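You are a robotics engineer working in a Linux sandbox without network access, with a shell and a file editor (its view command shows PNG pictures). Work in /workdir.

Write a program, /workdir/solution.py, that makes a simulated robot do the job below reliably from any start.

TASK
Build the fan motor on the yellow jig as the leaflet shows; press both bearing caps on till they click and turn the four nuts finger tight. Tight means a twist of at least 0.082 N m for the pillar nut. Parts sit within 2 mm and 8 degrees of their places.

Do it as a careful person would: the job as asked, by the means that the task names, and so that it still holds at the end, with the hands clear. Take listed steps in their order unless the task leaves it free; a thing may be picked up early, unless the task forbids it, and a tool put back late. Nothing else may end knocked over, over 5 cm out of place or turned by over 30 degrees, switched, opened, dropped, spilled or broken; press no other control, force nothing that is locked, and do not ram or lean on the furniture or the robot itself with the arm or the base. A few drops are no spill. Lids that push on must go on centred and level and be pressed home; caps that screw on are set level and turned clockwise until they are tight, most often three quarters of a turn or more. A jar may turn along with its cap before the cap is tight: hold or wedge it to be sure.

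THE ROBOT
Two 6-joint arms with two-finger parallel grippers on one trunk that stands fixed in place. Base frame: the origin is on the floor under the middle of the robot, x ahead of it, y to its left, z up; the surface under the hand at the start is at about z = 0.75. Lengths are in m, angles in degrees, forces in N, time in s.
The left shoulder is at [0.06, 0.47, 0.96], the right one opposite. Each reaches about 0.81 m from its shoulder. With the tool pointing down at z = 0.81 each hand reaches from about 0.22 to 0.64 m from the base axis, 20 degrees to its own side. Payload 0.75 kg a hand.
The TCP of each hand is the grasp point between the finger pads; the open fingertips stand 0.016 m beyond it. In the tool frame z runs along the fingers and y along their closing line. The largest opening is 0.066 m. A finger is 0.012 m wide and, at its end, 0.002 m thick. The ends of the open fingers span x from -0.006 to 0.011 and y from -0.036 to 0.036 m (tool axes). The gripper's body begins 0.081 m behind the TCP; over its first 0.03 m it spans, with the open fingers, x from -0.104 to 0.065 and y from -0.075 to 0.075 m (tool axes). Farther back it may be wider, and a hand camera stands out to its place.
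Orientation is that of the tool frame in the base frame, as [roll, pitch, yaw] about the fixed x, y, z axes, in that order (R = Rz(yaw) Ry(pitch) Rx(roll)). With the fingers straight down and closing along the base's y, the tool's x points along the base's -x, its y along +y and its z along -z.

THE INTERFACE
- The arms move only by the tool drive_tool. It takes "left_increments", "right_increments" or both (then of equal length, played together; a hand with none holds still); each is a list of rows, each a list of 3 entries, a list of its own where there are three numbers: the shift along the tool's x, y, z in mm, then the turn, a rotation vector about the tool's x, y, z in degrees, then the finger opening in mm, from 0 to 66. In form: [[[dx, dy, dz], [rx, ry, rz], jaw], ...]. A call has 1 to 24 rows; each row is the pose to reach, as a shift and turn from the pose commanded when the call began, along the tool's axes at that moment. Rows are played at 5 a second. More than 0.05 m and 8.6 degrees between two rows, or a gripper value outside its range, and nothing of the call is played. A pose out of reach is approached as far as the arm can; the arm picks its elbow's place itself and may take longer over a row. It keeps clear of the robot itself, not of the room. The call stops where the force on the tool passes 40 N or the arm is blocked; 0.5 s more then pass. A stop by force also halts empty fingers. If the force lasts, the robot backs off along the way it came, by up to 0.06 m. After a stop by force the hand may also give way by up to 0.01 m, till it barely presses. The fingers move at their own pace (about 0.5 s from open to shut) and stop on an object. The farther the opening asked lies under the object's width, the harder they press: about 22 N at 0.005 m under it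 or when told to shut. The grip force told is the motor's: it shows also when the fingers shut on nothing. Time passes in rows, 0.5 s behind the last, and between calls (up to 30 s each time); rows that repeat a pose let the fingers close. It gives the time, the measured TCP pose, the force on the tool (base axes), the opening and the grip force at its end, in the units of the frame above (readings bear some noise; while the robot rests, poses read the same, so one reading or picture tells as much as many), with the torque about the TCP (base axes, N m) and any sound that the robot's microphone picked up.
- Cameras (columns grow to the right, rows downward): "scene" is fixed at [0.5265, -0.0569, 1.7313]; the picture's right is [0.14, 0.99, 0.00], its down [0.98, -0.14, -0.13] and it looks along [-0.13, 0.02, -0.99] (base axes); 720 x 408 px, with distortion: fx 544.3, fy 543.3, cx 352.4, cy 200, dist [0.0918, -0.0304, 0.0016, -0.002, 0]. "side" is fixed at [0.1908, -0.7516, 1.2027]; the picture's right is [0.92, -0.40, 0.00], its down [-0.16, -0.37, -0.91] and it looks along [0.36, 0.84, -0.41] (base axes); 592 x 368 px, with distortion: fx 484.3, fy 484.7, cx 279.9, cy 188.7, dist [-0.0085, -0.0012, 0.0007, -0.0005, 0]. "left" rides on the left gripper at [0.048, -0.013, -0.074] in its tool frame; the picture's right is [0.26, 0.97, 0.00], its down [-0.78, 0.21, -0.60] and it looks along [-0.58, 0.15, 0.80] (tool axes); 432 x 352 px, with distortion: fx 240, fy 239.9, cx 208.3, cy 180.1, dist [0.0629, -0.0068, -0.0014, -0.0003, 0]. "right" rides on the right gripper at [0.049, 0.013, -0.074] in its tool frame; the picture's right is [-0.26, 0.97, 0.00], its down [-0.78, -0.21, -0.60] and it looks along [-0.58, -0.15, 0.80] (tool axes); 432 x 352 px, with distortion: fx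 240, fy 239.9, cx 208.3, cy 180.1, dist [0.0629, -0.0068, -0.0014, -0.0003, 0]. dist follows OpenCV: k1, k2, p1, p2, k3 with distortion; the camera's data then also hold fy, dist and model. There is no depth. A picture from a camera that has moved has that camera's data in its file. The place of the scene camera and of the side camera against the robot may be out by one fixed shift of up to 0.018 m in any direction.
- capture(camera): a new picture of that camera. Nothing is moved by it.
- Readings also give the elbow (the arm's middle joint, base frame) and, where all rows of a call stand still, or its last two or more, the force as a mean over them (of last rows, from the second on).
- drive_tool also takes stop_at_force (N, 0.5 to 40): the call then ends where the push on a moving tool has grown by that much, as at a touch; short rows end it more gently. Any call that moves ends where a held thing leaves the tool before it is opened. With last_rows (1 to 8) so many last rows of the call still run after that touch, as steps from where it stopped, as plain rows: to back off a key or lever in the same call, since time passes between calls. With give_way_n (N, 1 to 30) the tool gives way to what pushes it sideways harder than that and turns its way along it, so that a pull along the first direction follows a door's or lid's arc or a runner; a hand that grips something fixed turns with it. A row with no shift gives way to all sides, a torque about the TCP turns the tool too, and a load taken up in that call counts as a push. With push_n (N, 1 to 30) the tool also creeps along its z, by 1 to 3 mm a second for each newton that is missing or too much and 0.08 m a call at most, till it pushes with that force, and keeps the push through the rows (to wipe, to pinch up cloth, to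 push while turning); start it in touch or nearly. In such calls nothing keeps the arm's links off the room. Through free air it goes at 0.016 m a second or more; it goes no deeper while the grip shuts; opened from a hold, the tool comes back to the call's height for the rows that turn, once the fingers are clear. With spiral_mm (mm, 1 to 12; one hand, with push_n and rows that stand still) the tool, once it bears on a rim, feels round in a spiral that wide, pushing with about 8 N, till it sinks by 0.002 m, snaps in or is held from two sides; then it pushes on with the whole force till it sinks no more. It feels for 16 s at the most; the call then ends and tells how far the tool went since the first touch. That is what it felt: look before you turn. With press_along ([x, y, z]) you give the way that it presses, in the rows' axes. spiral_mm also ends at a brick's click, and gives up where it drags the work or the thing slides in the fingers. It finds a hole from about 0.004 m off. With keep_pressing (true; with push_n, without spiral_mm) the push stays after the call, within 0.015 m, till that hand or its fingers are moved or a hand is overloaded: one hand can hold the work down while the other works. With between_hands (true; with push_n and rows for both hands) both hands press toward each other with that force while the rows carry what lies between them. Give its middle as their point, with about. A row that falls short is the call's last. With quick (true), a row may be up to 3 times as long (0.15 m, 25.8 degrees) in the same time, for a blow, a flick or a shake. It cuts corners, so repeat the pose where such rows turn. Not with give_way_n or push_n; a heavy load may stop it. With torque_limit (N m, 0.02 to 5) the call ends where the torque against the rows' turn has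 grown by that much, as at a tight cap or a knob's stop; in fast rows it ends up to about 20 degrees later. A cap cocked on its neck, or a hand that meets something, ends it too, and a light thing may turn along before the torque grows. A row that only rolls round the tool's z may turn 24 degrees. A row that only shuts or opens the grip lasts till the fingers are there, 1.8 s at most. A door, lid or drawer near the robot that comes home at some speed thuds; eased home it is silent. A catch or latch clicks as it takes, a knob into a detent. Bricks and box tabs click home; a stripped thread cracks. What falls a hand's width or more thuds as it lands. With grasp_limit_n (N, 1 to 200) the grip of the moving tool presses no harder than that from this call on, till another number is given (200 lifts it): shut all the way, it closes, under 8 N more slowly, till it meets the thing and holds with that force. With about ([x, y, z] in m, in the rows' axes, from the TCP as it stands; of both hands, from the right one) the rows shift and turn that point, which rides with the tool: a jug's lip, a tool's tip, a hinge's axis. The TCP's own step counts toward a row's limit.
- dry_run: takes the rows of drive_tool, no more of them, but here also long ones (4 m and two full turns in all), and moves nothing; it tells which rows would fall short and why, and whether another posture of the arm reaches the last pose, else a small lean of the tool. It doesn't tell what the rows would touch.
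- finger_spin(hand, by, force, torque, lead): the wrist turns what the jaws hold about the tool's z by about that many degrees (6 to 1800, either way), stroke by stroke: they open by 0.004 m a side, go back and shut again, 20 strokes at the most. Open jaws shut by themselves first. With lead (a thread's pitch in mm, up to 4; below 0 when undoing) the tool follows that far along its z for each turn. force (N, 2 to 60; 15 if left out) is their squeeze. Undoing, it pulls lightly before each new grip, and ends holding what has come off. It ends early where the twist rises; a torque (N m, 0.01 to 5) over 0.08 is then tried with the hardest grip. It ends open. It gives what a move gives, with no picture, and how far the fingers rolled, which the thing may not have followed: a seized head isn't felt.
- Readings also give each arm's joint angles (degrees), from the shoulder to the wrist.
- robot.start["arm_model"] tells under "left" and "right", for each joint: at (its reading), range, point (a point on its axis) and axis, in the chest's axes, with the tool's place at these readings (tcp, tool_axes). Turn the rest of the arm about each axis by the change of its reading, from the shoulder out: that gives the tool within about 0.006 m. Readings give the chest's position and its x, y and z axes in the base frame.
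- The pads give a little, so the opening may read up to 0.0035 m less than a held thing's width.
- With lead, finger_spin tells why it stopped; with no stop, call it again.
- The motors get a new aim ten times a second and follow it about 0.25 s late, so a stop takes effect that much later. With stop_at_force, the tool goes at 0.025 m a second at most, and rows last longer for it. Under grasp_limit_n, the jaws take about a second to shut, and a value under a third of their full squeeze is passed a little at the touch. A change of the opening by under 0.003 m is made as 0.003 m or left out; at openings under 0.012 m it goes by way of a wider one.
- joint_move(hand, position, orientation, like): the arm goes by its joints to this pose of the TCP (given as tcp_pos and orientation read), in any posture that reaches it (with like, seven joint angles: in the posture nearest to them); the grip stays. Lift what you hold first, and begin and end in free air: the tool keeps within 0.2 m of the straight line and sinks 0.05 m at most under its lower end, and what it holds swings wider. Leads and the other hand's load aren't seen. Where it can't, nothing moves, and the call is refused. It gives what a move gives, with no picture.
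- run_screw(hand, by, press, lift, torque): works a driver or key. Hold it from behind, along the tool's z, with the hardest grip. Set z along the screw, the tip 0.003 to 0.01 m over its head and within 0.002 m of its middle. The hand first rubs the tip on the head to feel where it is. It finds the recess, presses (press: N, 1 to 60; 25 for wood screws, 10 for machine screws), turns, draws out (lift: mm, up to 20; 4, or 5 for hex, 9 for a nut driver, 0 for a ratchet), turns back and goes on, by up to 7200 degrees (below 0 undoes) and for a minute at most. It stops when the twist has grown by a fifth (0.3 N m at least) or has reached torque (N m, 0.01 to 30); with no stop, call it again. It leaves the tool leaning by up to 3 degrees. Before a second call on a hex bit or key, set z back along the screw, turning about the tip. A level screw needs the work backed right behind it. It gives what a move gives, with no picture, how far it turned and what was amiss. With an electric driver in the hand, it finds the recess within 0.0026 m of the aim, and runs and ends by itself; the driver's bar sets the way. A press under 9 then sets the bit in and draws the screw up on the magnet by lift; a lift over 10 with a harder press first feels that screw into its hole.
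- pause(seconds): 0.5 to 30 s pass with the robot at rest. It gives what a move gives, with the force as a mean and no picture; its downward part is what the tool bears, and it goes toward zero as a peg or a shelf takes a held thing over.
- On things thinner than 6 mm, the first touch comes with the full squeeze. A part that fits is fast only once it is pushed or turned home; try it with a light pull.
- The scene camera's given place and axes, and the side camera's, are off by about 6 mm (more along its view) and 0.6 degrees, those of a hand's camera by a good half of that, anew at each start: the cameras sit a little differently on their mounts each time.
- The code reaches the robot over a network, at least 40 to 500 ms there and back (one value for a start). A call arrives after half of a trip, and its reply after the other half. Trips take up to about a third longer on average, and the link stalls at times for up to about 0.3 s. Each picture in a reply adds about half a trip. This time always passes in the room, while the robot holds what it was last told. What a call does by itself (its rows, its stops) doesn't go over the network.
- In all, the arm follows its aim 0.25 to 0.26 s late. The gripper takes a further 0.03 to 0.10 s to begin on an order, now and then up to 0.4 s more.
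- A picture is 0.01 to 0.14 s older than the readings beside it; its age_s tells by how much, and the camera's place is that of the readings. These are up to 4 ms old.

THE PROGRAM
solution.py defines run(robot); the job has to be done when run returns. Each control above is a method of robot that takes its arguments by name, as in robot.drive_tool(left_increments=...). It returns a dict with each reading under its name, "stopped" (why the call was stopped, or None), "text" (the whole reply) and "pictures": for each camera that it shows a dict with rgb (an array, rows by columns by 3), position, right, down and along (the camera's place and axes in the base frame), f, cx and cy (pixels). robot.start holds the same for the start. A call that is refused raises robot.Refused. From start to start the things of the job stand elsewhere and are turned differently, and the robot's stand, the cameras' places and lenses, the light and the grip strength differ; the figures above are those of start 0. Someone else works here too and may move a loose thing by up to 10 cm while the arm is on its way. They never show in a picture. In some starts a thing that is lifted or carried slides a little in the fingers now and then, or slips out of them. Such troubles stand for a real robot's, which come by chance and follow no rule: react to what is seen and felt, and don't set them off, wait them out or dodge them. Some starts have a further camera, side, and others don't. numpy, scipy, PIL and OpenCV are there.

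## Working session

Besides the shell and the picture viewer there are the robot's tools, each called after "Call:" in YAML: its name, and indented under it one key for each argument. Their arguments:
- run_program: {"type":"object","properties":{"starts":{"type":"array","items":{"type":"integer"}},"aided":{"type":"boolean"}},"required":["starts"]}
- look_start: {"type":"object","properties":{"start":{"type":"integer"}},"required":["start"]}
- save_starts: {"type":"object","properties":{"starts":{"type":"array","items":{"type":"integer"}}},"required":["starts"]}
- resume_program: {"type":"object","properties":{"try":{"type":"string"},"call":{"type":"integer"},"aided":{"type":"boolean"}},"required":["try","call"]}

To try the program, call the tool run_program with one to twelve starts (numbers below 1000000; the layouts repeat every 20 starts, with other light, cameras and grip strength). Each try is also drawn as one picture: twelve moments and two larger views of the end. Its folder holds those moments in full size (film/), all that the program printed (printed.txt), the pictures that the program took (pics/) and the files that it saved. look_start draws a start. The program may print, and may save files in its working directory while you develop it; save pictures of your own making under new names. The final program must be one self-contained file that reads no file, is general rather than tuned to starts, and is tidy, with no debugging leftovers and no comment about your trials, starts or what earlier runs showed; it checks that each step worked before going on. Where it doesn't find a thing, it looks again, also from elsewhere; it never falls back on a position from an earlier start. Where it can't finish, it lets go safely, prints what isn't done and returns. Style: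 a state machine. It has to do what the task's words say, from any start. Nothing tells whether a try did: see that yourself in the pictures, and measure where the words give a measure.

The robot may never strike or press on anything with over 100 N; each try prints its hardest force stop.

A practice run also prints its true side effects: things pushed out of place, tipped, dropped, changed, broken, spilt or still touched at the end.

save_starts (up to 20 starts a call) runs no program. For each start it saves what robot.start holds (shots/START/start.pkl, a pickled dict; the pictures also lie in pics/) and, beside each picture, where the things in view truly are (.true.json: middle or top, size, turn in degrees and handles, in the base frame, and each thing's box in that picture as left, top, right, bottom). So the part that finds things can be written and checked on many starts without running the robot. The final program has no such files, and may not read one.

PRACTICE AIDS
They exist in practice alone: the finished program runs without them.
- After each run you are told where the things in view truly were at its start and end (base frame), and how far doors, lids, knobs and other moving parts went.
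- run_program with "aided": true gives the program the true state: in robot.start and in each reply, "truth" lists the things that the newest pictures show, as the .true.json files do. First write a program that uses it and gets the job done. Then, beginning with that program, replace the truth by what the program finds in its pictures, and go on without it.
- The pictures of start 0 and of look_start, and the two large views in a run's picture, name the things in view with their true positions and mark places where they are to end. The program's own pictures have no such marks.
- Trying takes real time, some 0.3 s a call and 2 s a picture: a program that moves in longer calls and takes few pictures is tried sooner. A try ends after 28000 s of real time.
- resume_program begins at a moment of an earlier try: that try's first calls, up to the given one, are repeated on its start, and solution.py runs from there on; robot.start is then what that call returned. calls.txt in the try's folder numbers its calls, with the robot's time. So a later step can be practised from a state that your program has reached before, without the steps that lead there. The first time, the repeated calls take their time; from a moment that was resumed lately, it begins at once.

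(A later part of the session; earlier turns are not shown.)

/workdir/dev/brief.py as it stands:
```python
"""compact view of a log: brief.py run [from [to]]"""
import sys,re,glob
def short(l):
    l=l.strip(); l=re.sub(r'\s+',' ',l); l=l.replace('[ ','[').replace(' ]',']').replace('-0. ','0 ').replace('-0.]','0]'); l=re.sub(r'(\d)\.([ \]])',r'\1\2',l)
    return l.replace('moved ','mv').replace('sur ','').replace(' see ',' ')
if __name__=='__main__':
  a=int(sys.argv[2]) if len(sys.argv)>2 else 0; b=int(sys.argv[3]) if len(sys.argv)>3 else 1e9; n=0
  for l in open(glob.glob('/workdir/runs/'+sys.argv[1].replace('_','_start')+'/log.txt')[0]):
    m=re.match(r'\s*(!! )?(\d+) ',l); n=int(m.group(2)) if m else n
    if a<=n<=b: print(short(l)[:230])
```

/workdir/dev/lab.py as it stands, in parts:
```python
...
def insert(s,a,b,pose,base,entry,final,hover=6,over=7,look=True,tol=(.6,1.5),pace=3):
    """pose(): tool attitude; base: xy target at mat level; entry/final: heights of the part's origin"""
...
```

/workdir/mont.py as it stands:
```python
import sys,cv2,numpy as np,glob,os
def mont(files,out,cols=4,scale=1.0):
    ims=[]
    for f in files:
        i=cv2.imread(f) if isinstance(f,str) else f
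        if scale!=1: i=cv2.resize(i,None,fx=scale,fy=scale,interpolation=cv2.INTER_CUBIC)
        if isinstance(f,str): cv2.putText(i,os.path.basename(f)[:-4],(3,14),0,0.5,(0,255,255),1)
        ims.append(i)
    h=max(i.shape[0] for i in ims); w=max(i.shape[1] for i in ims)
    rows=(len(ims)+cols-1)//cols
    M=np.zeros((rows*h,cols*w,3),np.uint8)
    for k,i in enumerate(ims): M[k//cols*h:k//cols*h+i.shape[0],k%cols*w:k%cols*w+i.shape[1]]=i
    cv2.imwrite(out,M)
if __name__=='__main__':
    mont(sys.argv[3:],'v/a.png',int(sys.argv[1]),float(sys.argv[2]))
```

```bash
cd /workdir; for s in 100 101 102 103 104 105 106 107 108 109; do echo "== $s"; grep -n ">>>" runs/048_start$s/log.txt | grep -v "is done" | cut -c1-140; tail -1 runs/048_start$s/trace.txt | cut -c1-30; done
```

```text
== 100
39:>>> pick, step 2: the bush is not where it was
49:>>> pick, step 2: the bush is not where it was
59:>>> pick, step 2: the bush is not where it was
69:>>> pick, step 2: the bush is not where it was
79:>>> pick, step 2: the bush is not where it was
81:>>> not done: bush, felt, cap, stator, armature, spacer, front bell, bush, felt, cap, washer, washer, washer, washer, nut, nut, nut, nut
105 drive r 9 187.3 [ 401.7 -2
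== 101
67:>>> pick, step 4: the cap is not where it was
119:>>> check, step 5: the stator is not seated
129:>>> find, step 5: no stator is to be seen
139:>>> find, step 5: no stator is to be seen
149:>>> find, step 5: no stator is to be seen
159:>>> find, step 5: no stator is to be seen
162:>>> not done: stator, armature, spacer, front bell, bush, felt, cap, washer, washer, washer, washer, nut, nut, nut, nut
321 drive r 9 566.7 [ 405.3 -2
== 102
22:>>> pick, step 1: the rear bell is not where it was
32:>>> find, step 1: no rear bell is to be seen
42:>>> find, step 1: no rear bell is to be seen
52:>>> find, step 1: no rear bell is to be seen
62:>>> find, step 1: no rear bell is to be seen
65:>>> not done: rear bell, bush, felt, cap, stator, armature, spacer, front bell, bush, felt, cap, washer, washer, washer, washer, nut, nut
139 drive r 9 330.0 [ 388.3 -2
== 103
193:>>> fit, step 10: the felt is not seen in the fingers
467:>>> not done: nothing
1100 drive r 20 2015.0 [ 400.5
== 104
32:>>> a bush has been moved
34:>>> pick, step 2: the bush is not where it was
118:>>> check, step 5: the stator is not seated
128:>>> find, step 5: no stator is to be seen
138:>>> find, step 5: no stator is to be seen
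148:>>> find, step 5: no stator is to be seen
158:>>> find, step 5: no stator is to be seen
161:>>> not done: stator, armature, spacer, front bell, bush, felt, cap, washer, washer, washer, washer, nut, nut, nut, nut
323 drive r 9 606.4 [ 407.  -2
== 105
401:>>> tighten, step 17: the nut does not run down
440:>>> tighten, step 17: the nut does not run down
557:>>> not done: nothing
1404 drive r 21 3278.7 [ 387.8
== 106
479:>>> tighten, step 19: the nut does not run down
518:>>> tighten, step 19: the nut does not run down
557:>>> tighten, step 19: the nut does not run down
596:>>> tighten, step 19: the nut does not run down
635:>>> tighten, step 19: the nut does not run down
637:>>> not done: nut
1742 drive r 23 4868.9 [ 400.7
== 107
37:>>> a bush has been moved
39:>>> pick, step 2: the bush is not where it was
533:>>> not done: nothing
1251 drive r 20 2546.0 [ 390.2
== 108
111:>>> pick, step 6: the armature is not where it was
121:>>> pick, step 6: the armature is not where it was
131:>>> pick, step 6: the armature is not where it was
141:>>> pick, step 6: the armature is not where it was
151:>>> pick, step 6: the armature is not where it was
153:>>> not done: armature, spacer, front bell, bush, felt, cap, washer, washer, washer, washer, nut, nut, nut, nut
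254 drive r 9 447.6 [ 401.6 -2
== 109
183:>>> fit, step 9: the right arm stopped short: stopped in row 3 (right hand): the held thing left the tool; the commanded pose is now the
193:>>> find, step 9: no bush is to be seen
200:>>> choose, step 9: the bush is out of reach
206:>>> choose, step 9: the bush is out of reach
212:>>> choose, step 9: the bush is out of reach
214:>>> not done: bush, felt, cap, washer, washer, washer, washer, nut, nut, nut, nut
404 drive r 9 577.6 [ 397.7 -2
```

```bash
cd /workdir; for s in 103 105 107 106; do echo "== $s"; grep  "wrench" runs/048_start$s/log.txt | cut -c1-200; done
```

```text
== 103
    659 wrench l 20.2 [ 45.  50. -31.] [ 0.03  0.01 -0.06  0.02 -0.01  0.04  0.03  0.  ] [20.6 20.4 20.4 20.4 20.7 20.4 20.4 20.4]
    669 wrench l 0 [ 45.  50. -31.] [-0.04 -0.08  0.    0.1   0.16  0.15  0.13  0.18] [12.2 11.5 11.3 11.3 11.3 11.3 11.3 11.3]
    681 wrench l 0 [ 45.  50. -31.] [0.14 0.06 0.1  0.   0.04 0.01 0.03 0.14] [12.5 12.7 12.9 12.7 12.6 12.3 11.8 11.3]
    693 wrench l 0 [ 45.  50. -31.] [ 0.14  0.08  0.06  0.05  0.06  0.04 -0.02  0.06] [12.3 12.6 12.9 12.7 12.6 12.2 11.8 11.3]
    789 wrench r 20.2 [ 35.  60. 104.] [ 0.08  0.04  0.04  0.06  0.05 -0.01  0.04  0.01  0.01] [20.2 20.2 20.2 20.2 20.2 20.2 20.2 20.2 20.2]
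    800 wrench r 0 [ 35.  60. 104.] [0.15 0.16 0.17 0.22 0.22 0.17 0.15 0.13 0.04] [11.8 11.8 11.8 11.8 11.8 12.3 12.7 12.9 12.7]
    813 wrench r 0 [ 35.  60. 104.] [0.06 0.01 0.   0.18 0.29 0.19 0.21 0.14 0.11] [12.6 12.3 11.8 11.3 11.3 11.6 12.2 12.6 12.7]
    826 wrench r 0 [ 35.  60. 104.] [0.12 0.09 0.04 0.03 0.1  0.2  0.16 0.15 0.1 ] [12.9 12.7 12.5 11.9 11.3 11.3 12.  12.5 12.7]
    923 wrench r 20.2 [25. 55. 35.] [ 0.01  0.03 -0.02 -0.02 -0.01  0.02  0.01  0.03] [20.2 20.2 20.2 20.2 20.2 20.2 20.2 20.2]
    933 wrench r 0 [25. 55. 35.] [ 0.08  0.08  0.04  0.02 -0.02  0.    0.11  0.14] [12.9 12.9 12.7 12.5 11.9 11.3 11.3 11.3]
    945 wrench r 0 [25. 55. 35.] [0.14 0.17 0.21 0.19 0.17 0.08 0.1  0.04] [11.6 11.6 11.8 12.2 12.6 12.7 12.9 12.7]
    957 wrench r 0 [25. 55. 35.] [-0.04  0.05  0.22  0.2   0.22  0.16  0.15  0.07] [11.8 11.3 11.3 11.6 12.2 12.7 12.9 12.7]
    1057 wrench r 20.2 [ 25.  60. 102.] [0.02 0.03 0.01 0.   0.05 0.05 0.   0.04 0.01] [20.3 20.3 20.3 20.3 20.3 20.3 20.3 20.3 20.3]
    1068 wrench r 0 [ 25.  60. 102.] [0.16 0.14 0.18 0.2  0.22 0.26 0.19 0.13 0.11] [11.5 11.3 11.3 11.3 11.3 11.6 12.2 12.6 12.7]
    1081 wrench r 0 [ 25.  60. 102.] [ 0.1   0.04  0.02 -0.05  0.1   0.23  0.12  0.14  0.11] [12.9 12.7 12.5 11.8 11.3 11.6 12.  12.5 12.7]
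    1094 wrench r 0 [ 25.  60. 102.] [ 0.1   0.05  0.02 -0.03  0.05  0.24  0.21  0.14  0.1 ] [12.9 12.7 12.5 11.9 11.3 11.3 12.  12.5 12.7]
== 105
    674 wrench l 20.2 [ 45.  50. -26.] [ 0.02  0.01 -0.03  0.    0.01  0.03  0.04  0.04] [20.7 20.7 20.7 20.7 20.7 20.7 20.7 20.7]
    684 wrench l 0 [ 45.  50. -26.] [0.03 0.08 0.04 0.02 0.08 0.18 0.19 0.19] [11.2 11.2 11.2 11.2 11.2 11.2 11.2 11.2]
    696 wrench l 0 [ 45.  50. -26.] [0.16 0.1  0.07 0.06 0.05 0.04 0.02 0.12] [12.2 12.8 12.8 12.8 12.6 12.2 11.7 11.4]
    708 wrench l 0 [ 45.  50. -26.] [0.21 0.15 0.07 0.08 0.06 0.07 0.03 0.03] [11.7 12.2 12.6 12.8 12.8 12.8 12.2 11.7]
    1079 wrench r 20.2 [ 40.  60. 100.] [ 0.09  0.07  0.03  0.03  0.01  0.08  0.03  0.02 -0.03] [20.1 20.1 20.1 20.1 20.1 20.1 20.1 20.1 20.1]
    1091 wrench r 0 [ 40.  60. 100.] [0.19 0.22 0.24 0.25 0.2  0.22 0.14 0.06] [11.2 11.2 11.2 11.2 11.4 12.1 12.2 12.6]
    1105 wrench r 0 [ 40.  60. 100.] [ 0.06  0.07 -0.15  0.09  0.29  0.25  0.18  0.08] [12.6 12.2 11.6 11.2 11.4 11.7 12.2 12.6]
    1119 wrench r 0 [ 40.  60. 100.] [ 0.17 -0.02 -0.04  0.12  0.23  0.22  0.16 -0.52] [12.6 12.1 11.4 11.2 11.2 11.7 12.2  6.3]
    1217 wrench r 20.2 [25. 60. 44.] [-0.02 -0.02  0.01  0.02  0.    0.02  0.05  0.03  0.04] [20.1 20.1 20.1 20.1 20.1 20.1 20.1 20.1 20.1]
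    1228 wrench r 0 [25. 60. 44.] [ 0.06  0.08  0.12  0.11  0.1   0.09 -0.02 -0.02  0.07] [12.8 12.8 12.8 12.8 12.9 12.8 12.2 11.7 11.4]
    1241 wrench r 0 [25. 60. 44.] [0.08 0.11 0.17 0.18 0.2  0.21 0.19 0.14 0.1 ] [11.2 11.2 11.4 11.4 11.6 12.1 12.4 12.8 12.8]
    1254 wrench r 0 [25. 60. 44.] [ 0.04  0.02 -0.03  0.02  0.18  0.25  0.16  0.16  0.17] [12.6 12.2 11.7 11.2 11.4 11.7 12.2 12.6 12.8]
    1361 wrench r 20.2 [ 25.  60. 103.] [0.06 0.05 0.06 0.02 0.03 0.03 0.06 0.03 0.  ] [20.2 20.2 20.2 20.2 20.2 20.2 20.2 20.2 20.2]
    1372 wrench r 0 [ 25.  60. 103.] [0.02 0.16 0.15 0.22 0.23 0.26 0.2  0.12 0.11] [11.4 11.2 11.2 11.2 11.4 11.6 12.2 12.6 12.8]
    1385 wrench r 0 [ 25.  60. 103.] [ 0.13  0.08  0.03 -0.01  0.09  0.24  0.25  0.14  0.06] [12.8 12.6 12.2 11.6 11.2 11.6 12.1 12.4 12.8]
    1398 wrench r 0 [ 25.  60. 103.] [ 0.12  0.06  0.01 -0.02  0.08  0.22  0.2   0.11  0.07] [12.9 12.8 12.4 11.7 11.2 11.6 11.9 12.2 12.6]
== 107
    727 wrench l 20.2 [ 45.  50. -26.] [ 0.02  0.   -0.01 -0.03  0.04  0.07 -0.01  0.06] [20. 20. 20. 20. 20. 20. 20. 20.]
    737 wrench l 0 [ 45.  50. -26.] [ 0.01  0.02 -0.08 -0.09  0.08  0.14  0.12  0.21] [12.5 12.2 11.9 11.3 11.  11.  11.  11. ]
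    749 wrench l 0 [ 45.  50. -26.] [0.19 0.21 0.25 0.18 0.12 0.15 0.07 0.07] [11.9 11.9 11.9 12.2 12.5 12.8 12.5 12.2]
    761 wrench l 0 [ 45.  50. -26.] [0.09 0.25 0.22 0.22 0.21 0.23 0.16 0.1 ] [11.  11.3 11.3 11.9 12.2 12.5 12.8 12.5]
    893 wrench r 20.2 [ 40.  60. 101.] [ 0.1   0.1   0.06  0.06  0.01  0.02  0.    0.   -0.02] [20.3 20.3 20.3 20.3 20.3 20.3 20.3 20.3 20.3]
    904 wrench r 0 [ 40.  60. 101.] [ 0.15  0.09 -0.05  0.2   0.23  0.24  0.25  0.29  0.22] [12.5 11.9 11.3 11.  11.  11.3 11.3 11.3 11.9]
    917 wrench r 0 [ 40.  60. 101.] [0.33 0.22 0.2  0.1  0.06 0.01 0.01 0.19 0.24] [12.2 12.5 12.8 12.5 12.2 11.9 11.3 11.3 11.6]
    930 wrench r 0 [ 40.  60. 101.] [ 0.31  0.3   0.2   0.18  0.08  0.04 -0.09  0.08  0.13] [12.2 12.5 12.8 12.8 12.5 12.2 11.3 11.  11.3]
    1064 wrench r 20.2 [25. 55. 44.] [-0.01 -0.01  0.04  0.03  0.02  0.04  0.05  0.06] [20.6 20.6 20.6 20.6 20.6 20.6 20.6 20.6]
    1074 wrench r 0 [25. 55. 44.] [0.09 0.17 0.2  0.25 0.25 0.32 0.32 0.3 ] [11.3 11.3 11.3 11.3 11.3 11.3 11.3 12.2]
    1086 wrench r 0 [25. 55. 44.] [ 0.14  0.09  0.07  0.   -0.05  0.11  0.34  0.3 ] [12.5 12.8 12.5 12.2 11.3 11.  11.3 11.9]
    1098 wrench r 0 [25. 55. 44.] [ 0.16  0.14  0.08  0.01 -0.04  0.07  0.35  0.37] [12.5 12.8 12.5 12.2 11.6 11.  11.3 11.9]
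    1208 wrench r 20.2 [ 25.  60. 101.] [ 0.05  0.06  0.05  0.02  0.01  0.01  0.   -0.01 -0.01] [20.3 20.3 20.3 20.3 20.3 20.3 20.3 20.3 20.3]
    1219 wrench r 0 [ 25.  60. 101.] [0.   0.01 0.14 0.22 0.21 0.25 0.25 0.25 0.28] [11.9 11.3 11.  11.  11.3 11.3 11.3 11.3 11.9]
    1232 wrench r 0 [ 25.  60. 101.] [ 0.27  0.22  0.17  0.1   0.01 -0.06  0.04  0.28  0.27] [12.5 12.5 12.8 12.5 12.2 11.6 11.3 11.3 11.9]
    1245 wrench r 0 [ 25.  60. 101.] [ 0.25  0.25  0.18  0.11  0.01 -0.01 -0.05  0.19  0.27] [12.2 12.5 12.8 12.5 12.2 11.9 11.3 11.3 11.6]
== 106
    704 wrench l 20.2 [ 45.  50. -32.] [ 0.02  0.01  0.02  0.05  0.03  0.03  0.08 -0.01] [20. 20. 20. 20. 20. 20. 20. 20.]
    714 wrench l 0 [ 45.  50. -32.] [ 0.18  0.12  0.08  0.07  0.08  0.05 -0.03  0.09] [12.5 12.5 12.7 12.7 12.5 12.3 11.5 11.2]
    726 wrench l 0 [ 45.  50. -32.] [0.23 0.18 0.17 0.2  0.2  0.15 0.12 0.04] [11.5 11.5 12.  12.5 12.5 12.7 12.5 12.3]
    738 wrench l 0 [ 45.  50. -32.] [0.04 0.23 0.21 0.18 0.2  0.14 0.12 0.13] [11.2 11.2 11.8 12.3 12.5 12.7 12.7 12.5]
    854 wrench r 20.2 [ 35.  60. 101.] [ 0.06  0.04  0.01 -0.01  0.03  0.01  0.01  0.03 -0.01] [20. 20. 20. 20. 20. 20. 20. 20. 20.]
    865 wrench r 0 [ 35.  60. 101.] [0.13 0.17 0.21 0.22 0.18 0.27 0.32 0.23 0.17] [11.2 11.  11.  11.2 11.2 11.2 11.2 12.  12.3]
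    878 wrench r 0 [ 35.  60. 101.] [ 0.19  0.13  0.13  0.03 -0.07  0.    0.21  0.24  0.21] [12.5 12.7 12.5 12.3 11.8 11.2 11.2 11.8 12.3]
    891 wrench r 0 [ 35.  60. 101.] [ 0.21  0.14  0.08  0.04  0.   -0.04  0.18  0.29  0.26] [12.5 12.7 12.7 12.5 12.  11.2 11.2 11.5 12. ]
    991 wrench r 20.2 [30. 60. 42.] [-0.01  0.03  0.   -0.01  0.01  0.05  0.03  0.03  0.05] [20. 20. 20. 20. 20. 20. 20. 20. 20.]
    1002 wrench r 0 [30. 60. 42.] [0.13 0.13 0.18 0.21 0.18 0.23 0.26 0.33 0.25] [11.  11.  11.  11.  11.  11.  11.2 11.2 11.8]
    1015 wrench r 0 [30. 60. 42.] [ 0.1   0.12  0.14  0.06  0.01 -0.03  0.08  0.27  0.29] [12.3 12.5 12.5 12.5 12.  11.5 11.2 11.2 11.8]
    1028 wrench r 0 [30. 60. 42.] [ 0.17  0.15  0.14  0.14  0.01  0.02 -0.01  0.25  0.29] [12.  12.5 12.5 12.5 12.3 11.8 11.2 11.2 11.5]
```

```bash
cd /workdir; python3 dev/brief.py 048_100 40 70; python3 dev/brief.py 048_108 195 225; ls runs/048_start100/see | tr '\n' ' '
```

```text
40 settle r 3 [-0.54 -0.38 -1.05]
43 r 0.80/2390 [0 0.1 -0.1] 0.0 | rear bell 0.81 0.16 1223 mv[0.1 0 -0.2] [0 0 0] at [-154.7 60 22.5] [0 0 0]
43 t=78 FIT 0 rear bell
47 l 0.65/2180 [-0.3 -1 -0.6] 0.5 r 0.75/2595 [0 0 0.5] 0.1 | rear bell 0.73 0.13 1490 mv[-0.1 -0.1 0.1] [0 0 0] at [-0.1 -0.1 111] [0 0 0]
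49 settle r 2 [-0.25 -0.1 -0.96]
51 l 0.67/2115 [0 -0.1 0] 0.0 r 0.73/2567 [0.1 -0.2 0.3] 0.0 | rear bell 0.75 0.14 1421 mv[0 0 0] [0 0 0] at [-0.8 0.6 98.2] [0 0 0]
55 settle r 4 [0.42 0.24 0.33]
57 l 0.67/2131 [0 -0.1 0] 0.0 r 0.73/2570 [0 0 -0.2] 0.1 | rear bell 0.74 0.14 1431 mv[0.1 0 -0.2] [0 0 0] at [-0.1 0.4 99.2] [0 0 0]
58 sink 10.9 [0.15 0.79 -11.61] F [0.8 0.8 1.4]
62 t=106 CHECK 0 rear bell
64 l 0.67/2060 [-0.1 0.1 0] 0.0 r 0.77/2645 [-0.1 0 -0.2] 0.1 | rear bell 0.77 0.13 1276 mv[0.6 0.5 0.4] [0 0 0] at [0.6 0.5 24.2] [0 0 0]
64 t=106 NEXT 0 rear bell
>>> step 1 is done: rear bell
64 t=106 CHOOSE 1 bush
plan 0.25 left [452.26 156.18 755.06] 37 0 -50 None
64 t=106 PICK 1 bush
67 l 0.75/1055 [-1.3 0.7 -0.1] 0.3 | bush 0.56 0.19 185 mv[-0.5 -0.3 0] [0 0 0] at [-65.5 215.9 0] [0 0 0]
>>> pick, step 2: the bush is not where it was
67 t=114 RECOVER 1 bush
70 t=120 CHOOSE 1 bush
70 t=120 FIND 1 bush
195 l 0.58/1564 [-0.2 -0.2 -0.1] 0.1 r 0.65/2076 [0.2 0.1 0.2] 0.1 | stator 0.68 0.38 518 mv[0 0 -0.1] [0 0 0] at [-0.2 -1.1 94] [0 0 2]
201 settle l 6 [-0.16 0.19 -0.67]
203 l 0.63/1528 [0 0.1 -0.3] 0.0 r 0.66/2083 [0.1 0 0] 0.0 | stator 0.66 0.38 514 mv[-0.2 0 0.2] [0 0 0] at [-0.4 -0.6 100.4] [0 0 2]
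204 sink 12.1 [0.74 0.02 -6.97] F [-8.5 8.1 -1.3]
205 wiggled 81.3
207 wiggled 49.9
211 t=359 CHECK 4 stator
213 l 0.63/1731 [-0.1 -0.1 0] 0.1 r 0.65/2022 [-0.1 0.2 -0.2] 0.1 | stator 0.42 0.24 386 mv[-0.6 0 2.1] [1 -1 -1] at [-0.6 0 45.3] [0 -1 0]
213 t=359 NEXT 4 stator
>>> step 5 is done: stator
213 t=359 CHOOSE 5 armature
plan 0.93 left [583.51 173.23 789.36] 48 0 -69 None
213 t=359 PICK 5 armature
216 l 0.59/261 [0.2 0 0.1] 0.0 | armature 0.59 0.00 261 mv[-2.2 -0.3 0] [0 0 0] at [68.6 226.9 34.3] [0 0 0]
>>> pick, step 6: the armature is not where it was
216 t=369 RECOVER 5 armature
219 t=376 CHOOSE 5 armature
219 t=376 FIND 5 armature
223 l 0.70/839 [-0.3 0.3 0.1] 0.1 r 0.65/2069 [-0.1 0.1 0] 0.2
map [512.75 -54.01 755.06] 1.3 [529.3 -50.55 755.06] [112.25 303.98] missing [] [('felt', 454, -323), ('front bell', 471, -190), ('cap', 513, -288), ('spacer', 581, 224), ('bush', 453, -270), ('nut', 616, -214), ('washer', 569, -3
223 t=382 CHOOSE 5 armature
plan 0.93 left [581.54 172.57 789.36] 48 0 -69 None
223 t=382 PICK 5 armature
225 l 0.58/261 [0 0 -0.1] 0.0 | armature 0.58 0.00 261 mv[-0.2 0.1 0] [0 0 0] at [68.6 226.7 34.3] [0 0 0]
>>> pick, step 6: the armature is not where it was
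225 t=387 RECOVER 5 armature
0011.jpg 0015.jpg 0019.jpg 0021.jpg 0027.jpg 0029.jpg 0034.jpg 0037.jpg 0043.jpg 0047.jpg 0051.jpg 0057.jpg 0064.jpg 0067.jpg 0074.jpg 0076.jpg 0083.jpg 0085.jpg 0092.jpg 0094.jpg 0101.jpg 0103.jpg 
```

```bash
cd /workdir; python3 mont.py 2 1 runs/048_start100/see/0067.jpg runs/048_start108/see/0216.jpg
```

```text
(no output)
```

View /workdir/v/a.png

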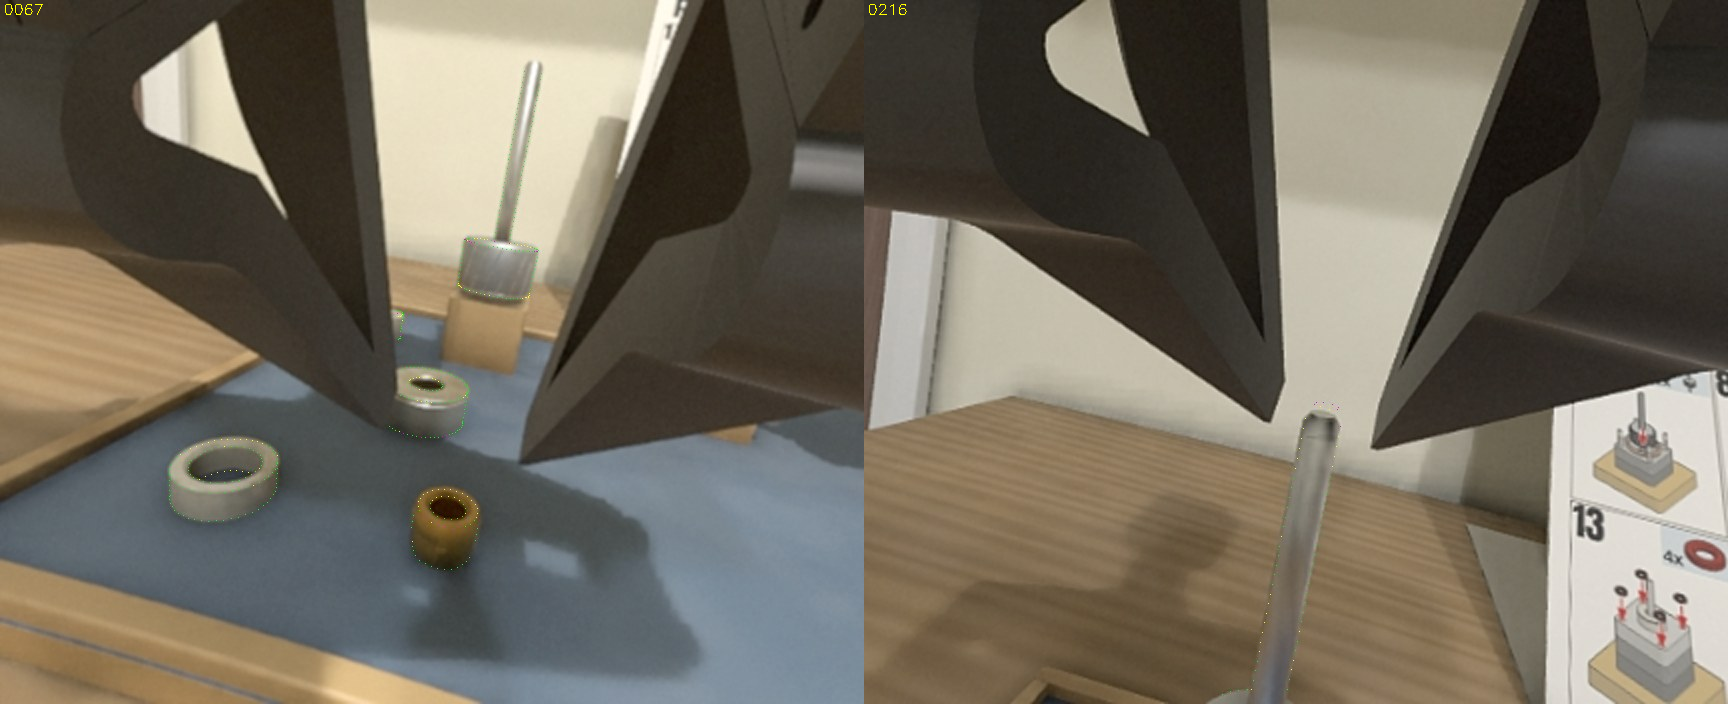

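```bash
cd /workdir; for s in 100 101 102 103 104 105 106 107 108 109; do grep -A3 "PICK" runs/048_start$s/log.txt | grep " see " | awk -v s=$s -F'|' '{split($2,a," moved"); printf "%s;", a[1]}'; echo; done
```

```text
 rear bell 0.77 0.42 1249; rear bell 0.72 0.27 1227; rear bell 0.82 0.22 1240; rear bell 0.81 0.16 1223; bush 0.56 0.19 185; bush 0.53 0.15 196; bush 0.56 0.17 195; bush 0.49 0.16 192; bush 0.58 0.14 192;
 rear bell 0.85 0.51 1269; rear bell 0.79 0.42 1246; rear bell 0.83 0.33 1231; rear bell 0.83 0.30 1207; bush 0.67 0.44 187; bush 0.72 0.24 162; felt 0.58 0.39 369; felt 0.43 0.29 290; cap 0.01 0.12 386; cap 0.76 0.88 418; cap 0.85 0.54 337; stator 0.77 0.42 434; stator 0.76 0.43 448; stator 0.78 0.25 460; stator 0.75 0.24 437;
 rear bell 0.79 0.40 1236; rear bell 0.74 0.23 1268; rear bell 0.16 0.00 1218;
 rear bell 0.82 0.44 1221; rear bell 0.74 0.29 1225; rear bell 0.76 0.33 1256; rear bell 0.69 0.30 1256; bush 0.62 0.24 176; bush 0.84 0.14 155; felt 0.87 0.70 348; felt 0.58 0.27 263; cap 0.84 0.80 374; cap 0.89 0.74 310; stator 0.85 0.31 475; stator 0.72 0.36 439; stator 0.73 0.26 447; stator 0.65 0.35 448; armature 0.73 0.84 369; armature 0.71 0.88 489; spacer 0.68 0.56 240; spacer 0.67 0.45 159; front bell 0.79 0.69 839; front bell 0.82 0.66 846; bush 0.58 0.24 193; bush 0.46 0.10 171; felt 0.80 0.62 379; felt 0.52 0.30 315; cap 0.55 0.73 396; cap 0.79 0.78 346; washer 0.81 0.37 173; washer 0.53 0.11 139; washer 0.76 0.26 173; washer 0.55 0.16 130; washer 0.76 0.28 174; washer 0.56 0.14 133; washer 0.80 0.35 175; washer 0.53 0.17 128; nut 0.60 0.38 266; nut 0.80 0.44 200; nut 0.74 0.30 262; nut 0.74 0.61 179; nut 0.61 0.44 259; nut 0.79 0.47 200; nut 0.75 0.50 261; nut 0.81 0.50 197;
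 rear bell 0.81 0.40 1275; rear bell 0.74 0.26 1261; rear bell 0.82 0.23 1236; rear bell 0.81 0.17 1221; bush 0.03 0.00 195; bush 0.64 0.22 194; bush 0.82 0.11 161; felt 0.87 0.43 397; felt 0.62 0.04 263; cap 0.81 0.75 409; cap 0.89 0.72 338; stator 0.84 0.25 452; stator 0.75 0.38 451; stator 0.82 0.21 454; stator 0.78 0.24 438;
 rear bell 0.79 0.43 1248; rear bell 0.76 0.27 1272; rear bell 0.86 0.36 1226; rear bell 0.84 0.31 1224; bush 0.69 0.29 201; bush 0.72 0.14 168; felt 0.82 0.73 390; felt 0.44 0.26 290; cap 0.77 0.81 409; cap 0.85 0.81 349; stator 0.82 0.34 409; stator 0.73 0.38 459; stator 0.71 0.26 455; stator 0.76 0.33 440; armature 0.68 0.76 281; armature 0.64 0.84 425; spacer 0.76 0.55 258; spacer 0.59 0.28 172; front bell 0.83 0.72 860; front bell 0.89 0.72 838; bush 0.59 0.22 180; bush 0.70 0.11 165; felt 0.83 0.86 352; felt 0.68 0.54 289; cap 0.76 0.62 379; cap 0.83 0.52 326; washer 0.78 0.41 165; washer 0.60 0.44 128; washer 0.83 0.29 167; washer 0.58 0.19 123; washer 0.84 0.32 167; washer 0.60 0.19 123; washer 0.83 0.34 165; washer 0.59 0.12 126; nut 0.77 0.37 257; nut 0.86 0.55 191; nut 0.89 0.49 251; nut 0.89 0.54 189; nut 0.80 0.39 249; nut 0.81 0.64 192; nut 0.71 0.42 245; nut 0.86 0.61 195;
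 rear bell 0.81 0.42 1219; rear bell 0.76 0.28 1190; rear bell 0.82 0.30 1253; rear bell 0.82 0.24 1251; bush 0.70 0.31 173; bush 0.78 0.16 146; felt 0.82 0.65 328; felt 0.48 0.21 254; cap 0.76 0.80 359; cap 0.89 0.80 309; stator 0.84 0.29 485; stator 0.71 0.35 431; stator 0.80 0.26 420; stator 0.76 0.25 463; armature 0.65 0.76 390; armature 0.72 0.84 464; spacer 0.79 0.69 221; spacer 0.71 0.34 160; front bell 0.83 0.73 808; front bell 0.88 0.64 850; bush 0.74 0.24 191; bush 0.65 0.11 166; felt 0.91 0.83 401; felt 0.58 0.45 302; cap 0.73 0.81 407; cap 0.74 0.77 361; washer 0.77 0.37 193; washer 0.72 0.48 128; washer 0.80 0.27 182; washer 0.59 0.14 127; washer 0.84 0.30 183; washer 0.64 0.15 131; washer 0.80 0.34 181; washer 0.66 0.11 125; nut 0.83 0.36 270; nut 0.88 0.53 205; nut 0.88 0.42 275; nut 0.86 0.47 207; nut 0.79 0.37 270; nut 0.92 0.56 196; nut 0.75 0.40 241; nut 0.89 0.59 210;
 rear bell 0.80 0.43 1230; rear bell 0.75 0.26 1237; rear bell 0.80 0.32 1253; rear bell 0.77 0.25 1262; bush 0.05 0.00 184; bush 0.74 0.29 186; bush 0.78 0.16 152; felt 0.80 0.65 357; felt 0.59 0.40 295; cap 0.78 0.74 387; cap 0.86 0.78 325; stator 0.80 0.26 438; stator 0.72 0.33 452; stator 0.77 0.25 428; stator 0.73 0.27 455; armature 0.87 0.67 300; armature 0.75 0.90 405; spacer 0.71 0.56 242; spacer 0.80 0.35 163; front bell 0.82 0.59 817; front bell 0.88 0.54 846; bush 0.67 0.21 194; bush 0.68 0.12 168; felt 0.87 0.81 393; felt 0.61 0.48 303; cap 0.79 0.68 414; cap 0.82 0.65 351; washer 0.77 0.38 182; washer 0.60 0.48 122; washer 0.79 0.38 181; washer 0.61 0.21 133; washer 0.83 0.30 182; washer 0.60 0.07 133; washer 0.87 0.33 179; washer 0.66 0.08 134; nut 0.84 0.42 272; nut 0.86 0.45 202; nut 0.86 0.42 274; nut 0.89 0.50 206; nut 0.85 0.36 264; nut 0.81 0.60 211; nut 0.70 0.39 272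; nut 0.87 0.68 207;
 rear bell 0.82 0.44 1269; rear bell 0.79 0.35 1242; rear bell 0.78 0.27 1208; rear bell 0.75 0.25 1204; bush 0.62 0.29 190; bush 0.77 0.16 166; felt 0.87 0.51 383; felt 0.68 0.03 277; cap 0.84 0.67 410; cap 0.87 0.67 330; stator 0.78 0.30 452; stator 0.78 0.38 443; armature 0.59 0.00 261; armature 0.58 0.00 261; armature 0.64 0.00 261; armature 0.64 0.00 238; armature 0.68 0.00 231;
 rear bell 0.74 0.48 1246; rear bell 0.69 0.33 1249; rear bell 0.83 0.28 1230; rear bell 0.78 0.23 1224; bush 0.68 0.19 189; bush 0.66 0.10 157; felt 0.72 0.71 372; felt 0.54 0.49 290; cap 0.63 0.80 395; cap 0.82 0.71 332; stator 0.79 0.34 434; stator 0.65 0.35 452; stator 0.81 0.25 474; stator 0.77 0.25 440; armature 0.44 0.46 281; armature 0.57 0.87 461; spacer 0.64 0.52 249; spacer 0.60 0.33 163; front bell 0.83 0.74 853; front bell 0.86 0.70 834; bush 0.69 0.22 181; bush 0.66 0.14 166;
```

```bash
cd /workdir; python3 dev/brief.py 048_108 160 213; echo; python3 dev/brief.py 048_101 170 235
```

```text
161 l 0.65/2226 [0 -0.5 -0.2] 0.2 r 0.56/1698 [0 0 0] 0.0 | cap 0.69 0.74 457 mv[0.3 -0.2 0] [0 0 0] at [0.2 0.8 29.5] [0 0 1]
163 settle l 2 [0.08 0.27 -0.81]
164 sink 4 [0.94 0.57 -3.19] F [0.9 -1.7 3.4]
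!! 165 drive_tool None ['heard: snap']
171 l 0.62/2788 [0.1 1.3 0] 0.1 r 0.59/1856 [0.2 0.3 0.2] 0.1 | cap 0.65 0.84 405 mv[0 0.1 -0.9] [0 0 0] at [0.2 0.9 28.6] [0 0 1]
171 t=279 NEXT 3 cap
>>> step 4 is done: cap
171 t=279 CHOOSE 4 stator
plan -0.10 left [574.55 82.94 765.16] 49 2 -89 None
171 t=279 PICK 4 stator
173 l 0.77/619 [-0.1 -0.1 0.2] 0.1 | stator 0.78 0.30 452 mv[0.9 1 0] [0 0 0] at [62.7 138 10.1] [0 0 91]
176 settle l 3 [-0.88 0.24 -0.34]
179 l 0.80/533 [0 0.3 0.3] 0.1 | stator 0.78 0.38 443 mv[0.8 0.1 -0.5] [1 1 0] at [-38.3 217.4 40.8] [0 0 144]
179 t=295 FIT 4 stator
185 l 0.69/1520 [-1 -0.3 -1.9] 0.4 r 0.64/2099 [0 0.1 0.4] 0.4 | stator 0.69 0.40 522 mv[0 0 0.1] [0 0 0] at [1.9 0.9 104.8] [0 0 2]
193 settle l 8 [-0.25 -0.94 -5.51]
195 l 0.58/1564 [-0.2 -0.2 -0.1] 0.1 r 0.65/2076 [0.2 0.1 0.2] 0.1 | stator 0.68 0.38 518 mv[0 0 -0.1] [0 0 0] at [-0.2 -1.1 94] [0 0 2]
201 settle l 6 [-0.16 0.19 -0.67]
203 l 0.63/1528 [0 0.1 -0.3] 0.0 r 0.66/2083 [0.1 0 0] 0.0 | stator 0.66 0.38 514 mv[-0.2 0 0.2] [0 0 0] at [-0.4 -0.6 100.4] [0 0 2]
204 sink 12.1 [0.74 0.02 -6.97] F [-8.5 8.1 -1.3]
205 wiggled 81.3
207 wiggled 49.9
211 t=359 CHECK 4 stator
213 l 0.63/1731 [-0.1 -0.1 0] 0.1 r 0.65/2022 [-0.1 0.2 -0.2] 0.1 | stator 0.42 0.24 386 mv[-0.6 0 2.1] [1 -1 -1] at [-0.6 0 45.3] [0 -1 0]
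213 t=359 NEXT 4 stator
>>> step 5 is done: stator
213 t=359 CHOOSE 5 armature
plan 0.93 left [583.51 173.23 789.36] 48 0 -69 None
213 t=359 PICK 5 armature

173 l 0.67/2727 [-0.8 0.3 0.5] 0.2 r 0.68/1888 [0.1 -0.3 -0.4] 0.1 | cap 0.75 0.86 394 mv[-0.4 -0.4 -1.1] [0 0 0] at [-0.7 0.7 28.6] [0 0 0]
173 t=283 NEXT 3 cap
>>> step 4 is done: cap
173 t=283 CHOOSE 4 stator
plan 1.00 left [573.61 81.55 764.44] 49 1 0 [356 0 754.34]
173 t=283 PICK 4 stator
175 l 0.77/525 [0.5 -0.4 -0.2] 0.1 | stator 0.77 0.42 434 mv[0.2 -0.6 0.2] [0 0 0] at [64.3 135.5 10.3] [0 0 90]
178 settle l 3 [-0.52 0.52 -0.93]
181 l 0.75/504 [-0.5 -0.7 -0.8] 0.2 | stator 0.76 0.43 448 mv[0.7 0 -0.4] [0 1 0] at [-38.7 217.7 33.3] [2 0 144]
181 t=298 HAND_OVER 4 stator
183 l 0.57/865 [0 0.1 0.6] 0.2 | stator 0.74 0.36 448 mv[0.1 0.1 -0.3] [0 0 0] at [-153.8 55.7 13.2] [0 0 90]
189 l 0.63/1775 [-0.2 0.3 0.1] 0.1 | stator 0.80 0.34 428 mv[1 -1.1 0] [0 0 0] at [-152.5 52.8 0.4] [0 0 90]
189 t=312 CHOOSE 4 stator
plan 1.00 right [357.04 -1.81 754.76] 49 0 0 None
189 t=312 PICK 4 stator
193 r 0.71/1853 [0 0.3 0.6] 0.4 | stator 0.78 0.25 460 mv[-0.6 0.3 0] [0 0 0] at [-153 53.1 0.4] [0 0 90]
196 settle r 3 [0.16 0.34 0.42]
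199 r 0.70/1463 [0 0 0] 0.0 | stator 0.75 0.24 437 mv[0.8 -0.2 -0.9] [0 0 0] at [-154.3 50.6 29.6] [0 1 90]
199 t=334 FIT 4 stator
203 l 0.73/1721 [0.2 0.1 -0.5] 0.1 r 0.72/1411 [0.6 0.4 0.4] 0.3 | stator 0.71 0.29 629 mv[-0.2 0 0.5] [0 0 0] at [0.3 0.4 111.9] [0 0 90]
209 settle r 6 [0.13 0.4 0.37]
211 l 0.71/1717 [-0.1 0 0] 0.0 r 0.70/1609 [-0.1 -0.1 0.1] 0.0 | stator 0.67 0.33 629 mv[-0.3 0 0.3] [0 0 0] at [0.1 0.4 99.6] [0 0 90]
212 sink 11.3 [-0.43 0.21 -10.8] F [-3.1 -6.1 -2.4]
214 wiggled 51.2
218 t=368 CHECK 4 stator
220 l 0.69/1955 [-0.2 -0.1 -0.1] 0.1 r 0.68/1633 [-0.6 -0.3 -0.2] 0.1 | stator 0.69 0.35 714 mv[0.6 0.7 5.9] [0 -2 0] at [0.6 0.7 49.1] [0 -2 0]
>>> check, step 5: the stator is not seated
220 t=368 RECOVER 4 stator
223 t=375 CHOOSE 4 stator
223 t=375 FIND 4 stator
227 l 0.62/1014 [-0.2 0.3 0.3] 0.1 r 0.66/2242 [0.1 0.2 0.2] 0.2
231 l 0.63/811 [0 0.4 0.3] 0.1 r 0.72/1791 [0.6 0.2 -0.1] 0.1
235 l 0.62/1480 [-0.3 -0.3 0.3] 0.2 r 0.62/2526 [-0.2 0.1 -0.2] 0.0
```

```bash
cd /workdir; for s in 101 103 104 105 106 107 109; do echo == $s; awk '/FIT 4 stator/{f=1} f{print} /CHECK 4 stator/{getline; print; exit}' runs/048_start$s/log.txt | python3 -c "
import sys; sys.path.insert(0,'dev')
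from brief import short
L=[short(l) for l in sys.stdin]
for l in L[-6:]: print(l[:200])"; done; awk '$1>=211 && $1<=218' runs/048_start101/trace.txt
```

```text
== 101
209 settle r 6 [0.13 0.4 0.37]
211 l 0.71/1717 [-0.1 0 0] 0.0 r 0.70/1609 [-0.1 -0.1 0.1] 0.0 | stator 0.67 0.33 629 mv[-0.3 0 0.3] [0 0 0] at [0.1 0.4 99.6] [0 0 90]
212 sink 11.3 [-0.43 0.21 -10.8] F [-3.1 -6.1 -2.4]
214 wiggled 51.2
218 t=368 CHECK 4 stator
220 l 0.69/1955 [-0.2 -0.1 -0.1] 0.1 r 0.68/1633 [-0.6 -0.3 -0.2] 0.1 | stator 0.69 0.35 714 mv[0.6 0.7 5.9] [0 -2 0] at [0.6 0.7 49.1] [0 -2 0]
== 103
217 settle r 2 [0.07 -0.13 -0.17]
219 l 0.63/1211 [0.2 0 0] 0.1 r 0.49/1577 [0 0.1 0] 0.0 | stator 0.56 0.42 698 mv[-0.1 0 0] [0 0 0] at [-0.7 0.3 98.7] [0 0 -1]
220 sink 10.4 [0.47 0.15 -5.3] F [-3.7 -2 4.2]
221 wiggled 86.6
226 t=317 CHECK 4 stator
228 l 0.73/1412 [0.1 0 -0.1] 0.0 r 0.59/1462 [-0.3 -0.2 0] 0.1 | stator 0.65 0.33 453 mv[-0.6 0.5 -0.4] [0 2 0] at [-0.6 0.5 42.8] [0 2 0]
== 104
211 settle r 4 [-0.01 -0.21 -1.04]
213 l 0.74/1243 [0 0 0] 0.0 r 0.78/1579 [0.1 0.2 -0.1] 0.0 | stator 0.79 0.29 674 mv[0 0 0.1] [0 0 0] at [0.3 -0.2 98.1] [0 0 -1]
214 sink 9.8 [-0.52 0.45 -8.14] F [-3.6 -5.4 -2.1]
216 wiggled 50.3
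220 t=393 CHECK 4 stator
222 l 0.73/1412 [-0.1 -0.1 0] 0.1 r 0.73/1553 [-1.2 -0.4 -0.8] 0.2 | stator 0.70 0.22 543 mv[0.6 -0.1 4.9] [-2 -3 0] at [0.6 -0.1 48.1] [-2 -3 -1]
== 105
198 l 0.73/1677 [0.2 -0.1 -0.8] 0.0 r 0.67/1261 [-0.2 0.1 0.5] 0.2 | stator 0.69 0.40 645 mv[-0.6 -0.1 0.7] [0 0 0] at [2 1.6 113.4] [0 0 1]
200 settle r 2 [-0.13 -0.2 -1.32]
202 l 0.64/1602 [-0.1 -0.1 0] 0.0 r 0.66/1613 [0.1 -0.3 -0.1] 0.1 | stator 0.51 0.33 647 mv[-0.2 0.2 0.3] [0 0 0] at [-0.6 0.2 95.5] [0 0 2]
203 sink 7.2 [-0.86 -0.18 -5.75] F [0.4 0.2 -2.4]
208 t=330 CHECK 4 stator
210 l 0.70/1866 [0.1 -0.2 0] 0.1 r 0.67/1554 [-0.2 0.1 -0.3] 0.1 | stator 0.75 0.37 726 mv[0.2 0.3 1] [0 1 -1] at [0.2 0.3 44.2] [0 1 1]
== 106
233 l 0.66/1938 [0.1 0 -0.1] 0.0 r 0.66/1211 [-0.1 -0.1 0] 0.1 | stator 0.63 0.28 634 mv[2.5 0 1.1] [0 6 0] at [-1.8 0.1 97.8] [0 6 0]
241 settle r 8 [0.06 -0.09 0.75]
243 l 0.63/1955 [-0.1 0.1 -0.2] 0.0 r 0.66/1176 [0.2 0.1 0.1] 0.1 | stator 0.63 0.30 638 mv[0 0.1 0] [0 0 0] at [-0.1 0.4 100] [0 0 1]
244 sink 11.7 [-0.23 -0.06 -11.69] F [0.3 0.6 -2.4]
249 t=438 CHECK 4 stator
251 l 0.64/1760 [-0.1 -0.1 0.1] 0.0 r 0.66/1226 [-0.3 -0.1 -0.2] 0.2 | stator 0.70 0.34 519 mv[0.5 0.4 0.7] [0 1 -1] at [0.5 0.4 43.9] [0 1 -1]
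== 107
206 l 0.72/1745 [-0.1 0.3 -0.3] 0.0 r 0.64/1205 [0.4 0.2 0.3] 0.3 | stator 0.68 0.32 650 mv[-0.2 0 0.6] [0 0 0] at [1.5 0.4 112.1] [0 0 1]
208 settle r 2 [-0.51 -0.07 0.04]
210 l 0.72/1717 [0 0 -0.1] 0.0 r 0.70/1440 [0.2 0.1 0.2] 0.1 | stator 0.70 0.32 647 mv[-0.3 0 0.3] [0 0 0] at [-0.4 -0.1 98.8] [0 0 1]
211 sink 10.5 [-0.8 0.44 -11.14] F [1.2 0.8 -1.2]
216 t=397 CHECK 4 stator
218 l 0.69/1832 [0 -0.2 0] 0.0 r 0.69/1415 [-0.2 -0.2 -0.2] 0.2 | stator 0.71 0.34 631 mv[0.1 0.5 0.3] [0 2 0] at [0.1 0.5 43.5] [0 2 1]
== 109
206 l 0.62/1720 [-0.1 -0.1 0.1] 0.0 r 0.65/1605 [0.4 0 0] 0.0 | stator 0.63 0.29 629 mv[0.1 0 0.1] [0 0 0] at [-0.2 0.8 99.6] [0 0 1]
208 settle r 2 [0.24 -0.15 -0.07]
210 l 0.61/1718 [-0.1 0 0] 0.0 r 0.67/1591 [0.3 0.1 0.3] 0.0 | stator 0.68 0.32 629 mv[0 0 -0.2] [0 0 0] at [0 0.4 99.7] [0 0 1]
211 sink 11.4 [-1.36 -0.33 -12.85] F [1 -0.5 -2.4]
216 t=316 CHECK 4 stator
218 l 0.57/1869 [-0.1 -0.1 0.1] 0.1 r 0.71/1535 [-0.2 0 0] 0.0 | stator 0.63 0.38 637 mv[0.2 0.9 0] [0 1 0] at [0.2 0.9 43.2] [0 1 1]
212 drive r 4 353.6 [498.2 -35.4 877.3] [56.6, 42.4, 0.0, 75.8, -63.3, 45.4, 92.6] [-3.1, -6.1, -2.4] 0.1 0.0577
213 drive r 10 356.4 [497.5 -34.4 838.9] [56.3, 45.6, 0.0, 77.8, -68.3, 41.3, 99.8] [-8.8, -5.8, 8.7] -0.31 0.0577
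214 drive r 22 361.5 [497.7 -34.1 838.5] [56.2, 45.7, 0.0, 77.4, -67.2, 41.2, 98.9] [-9.7, -10.4, 9.1] 0.08 0.0577
215 drive r 1 362.5 [497.6 -33.8 838.3] [56.3, 45.8, 0.0, 77.3, -67.5, 41.4, 99.1] [-12.0, -10.8, 13.1] 0.02 0.0577
216 drive r 2 363.9 [496.  -34.5 827.1] [56.3, 46.9, 0.0, 77.1, -66.9, 41.2, 99.3] [-2.3, -5.3, 1.3] -0.03 0.0661
217 drive r 5 365.6 [496.4 -32.9 852.5] [56.3, 44.0, 0.0, 77.3, -64.9, 41.6, 96.7] [1.9, 3.7, -2.3] 0.09 0.0661
218 drive r 11 368.6 [445.4 -36.  902.6] [61.3, 34.1, 0.0, 85.5, -63.5, 46.6, 97.7] [2.8, 5.2, -2.7] 0.07 0.0661
```

```bash
cd /workdir; python3 mont.py 1 1 runs/048_start101/see/0220.jpg runs/048_start101/see/0211.jpg
```

```text
(no output)
```

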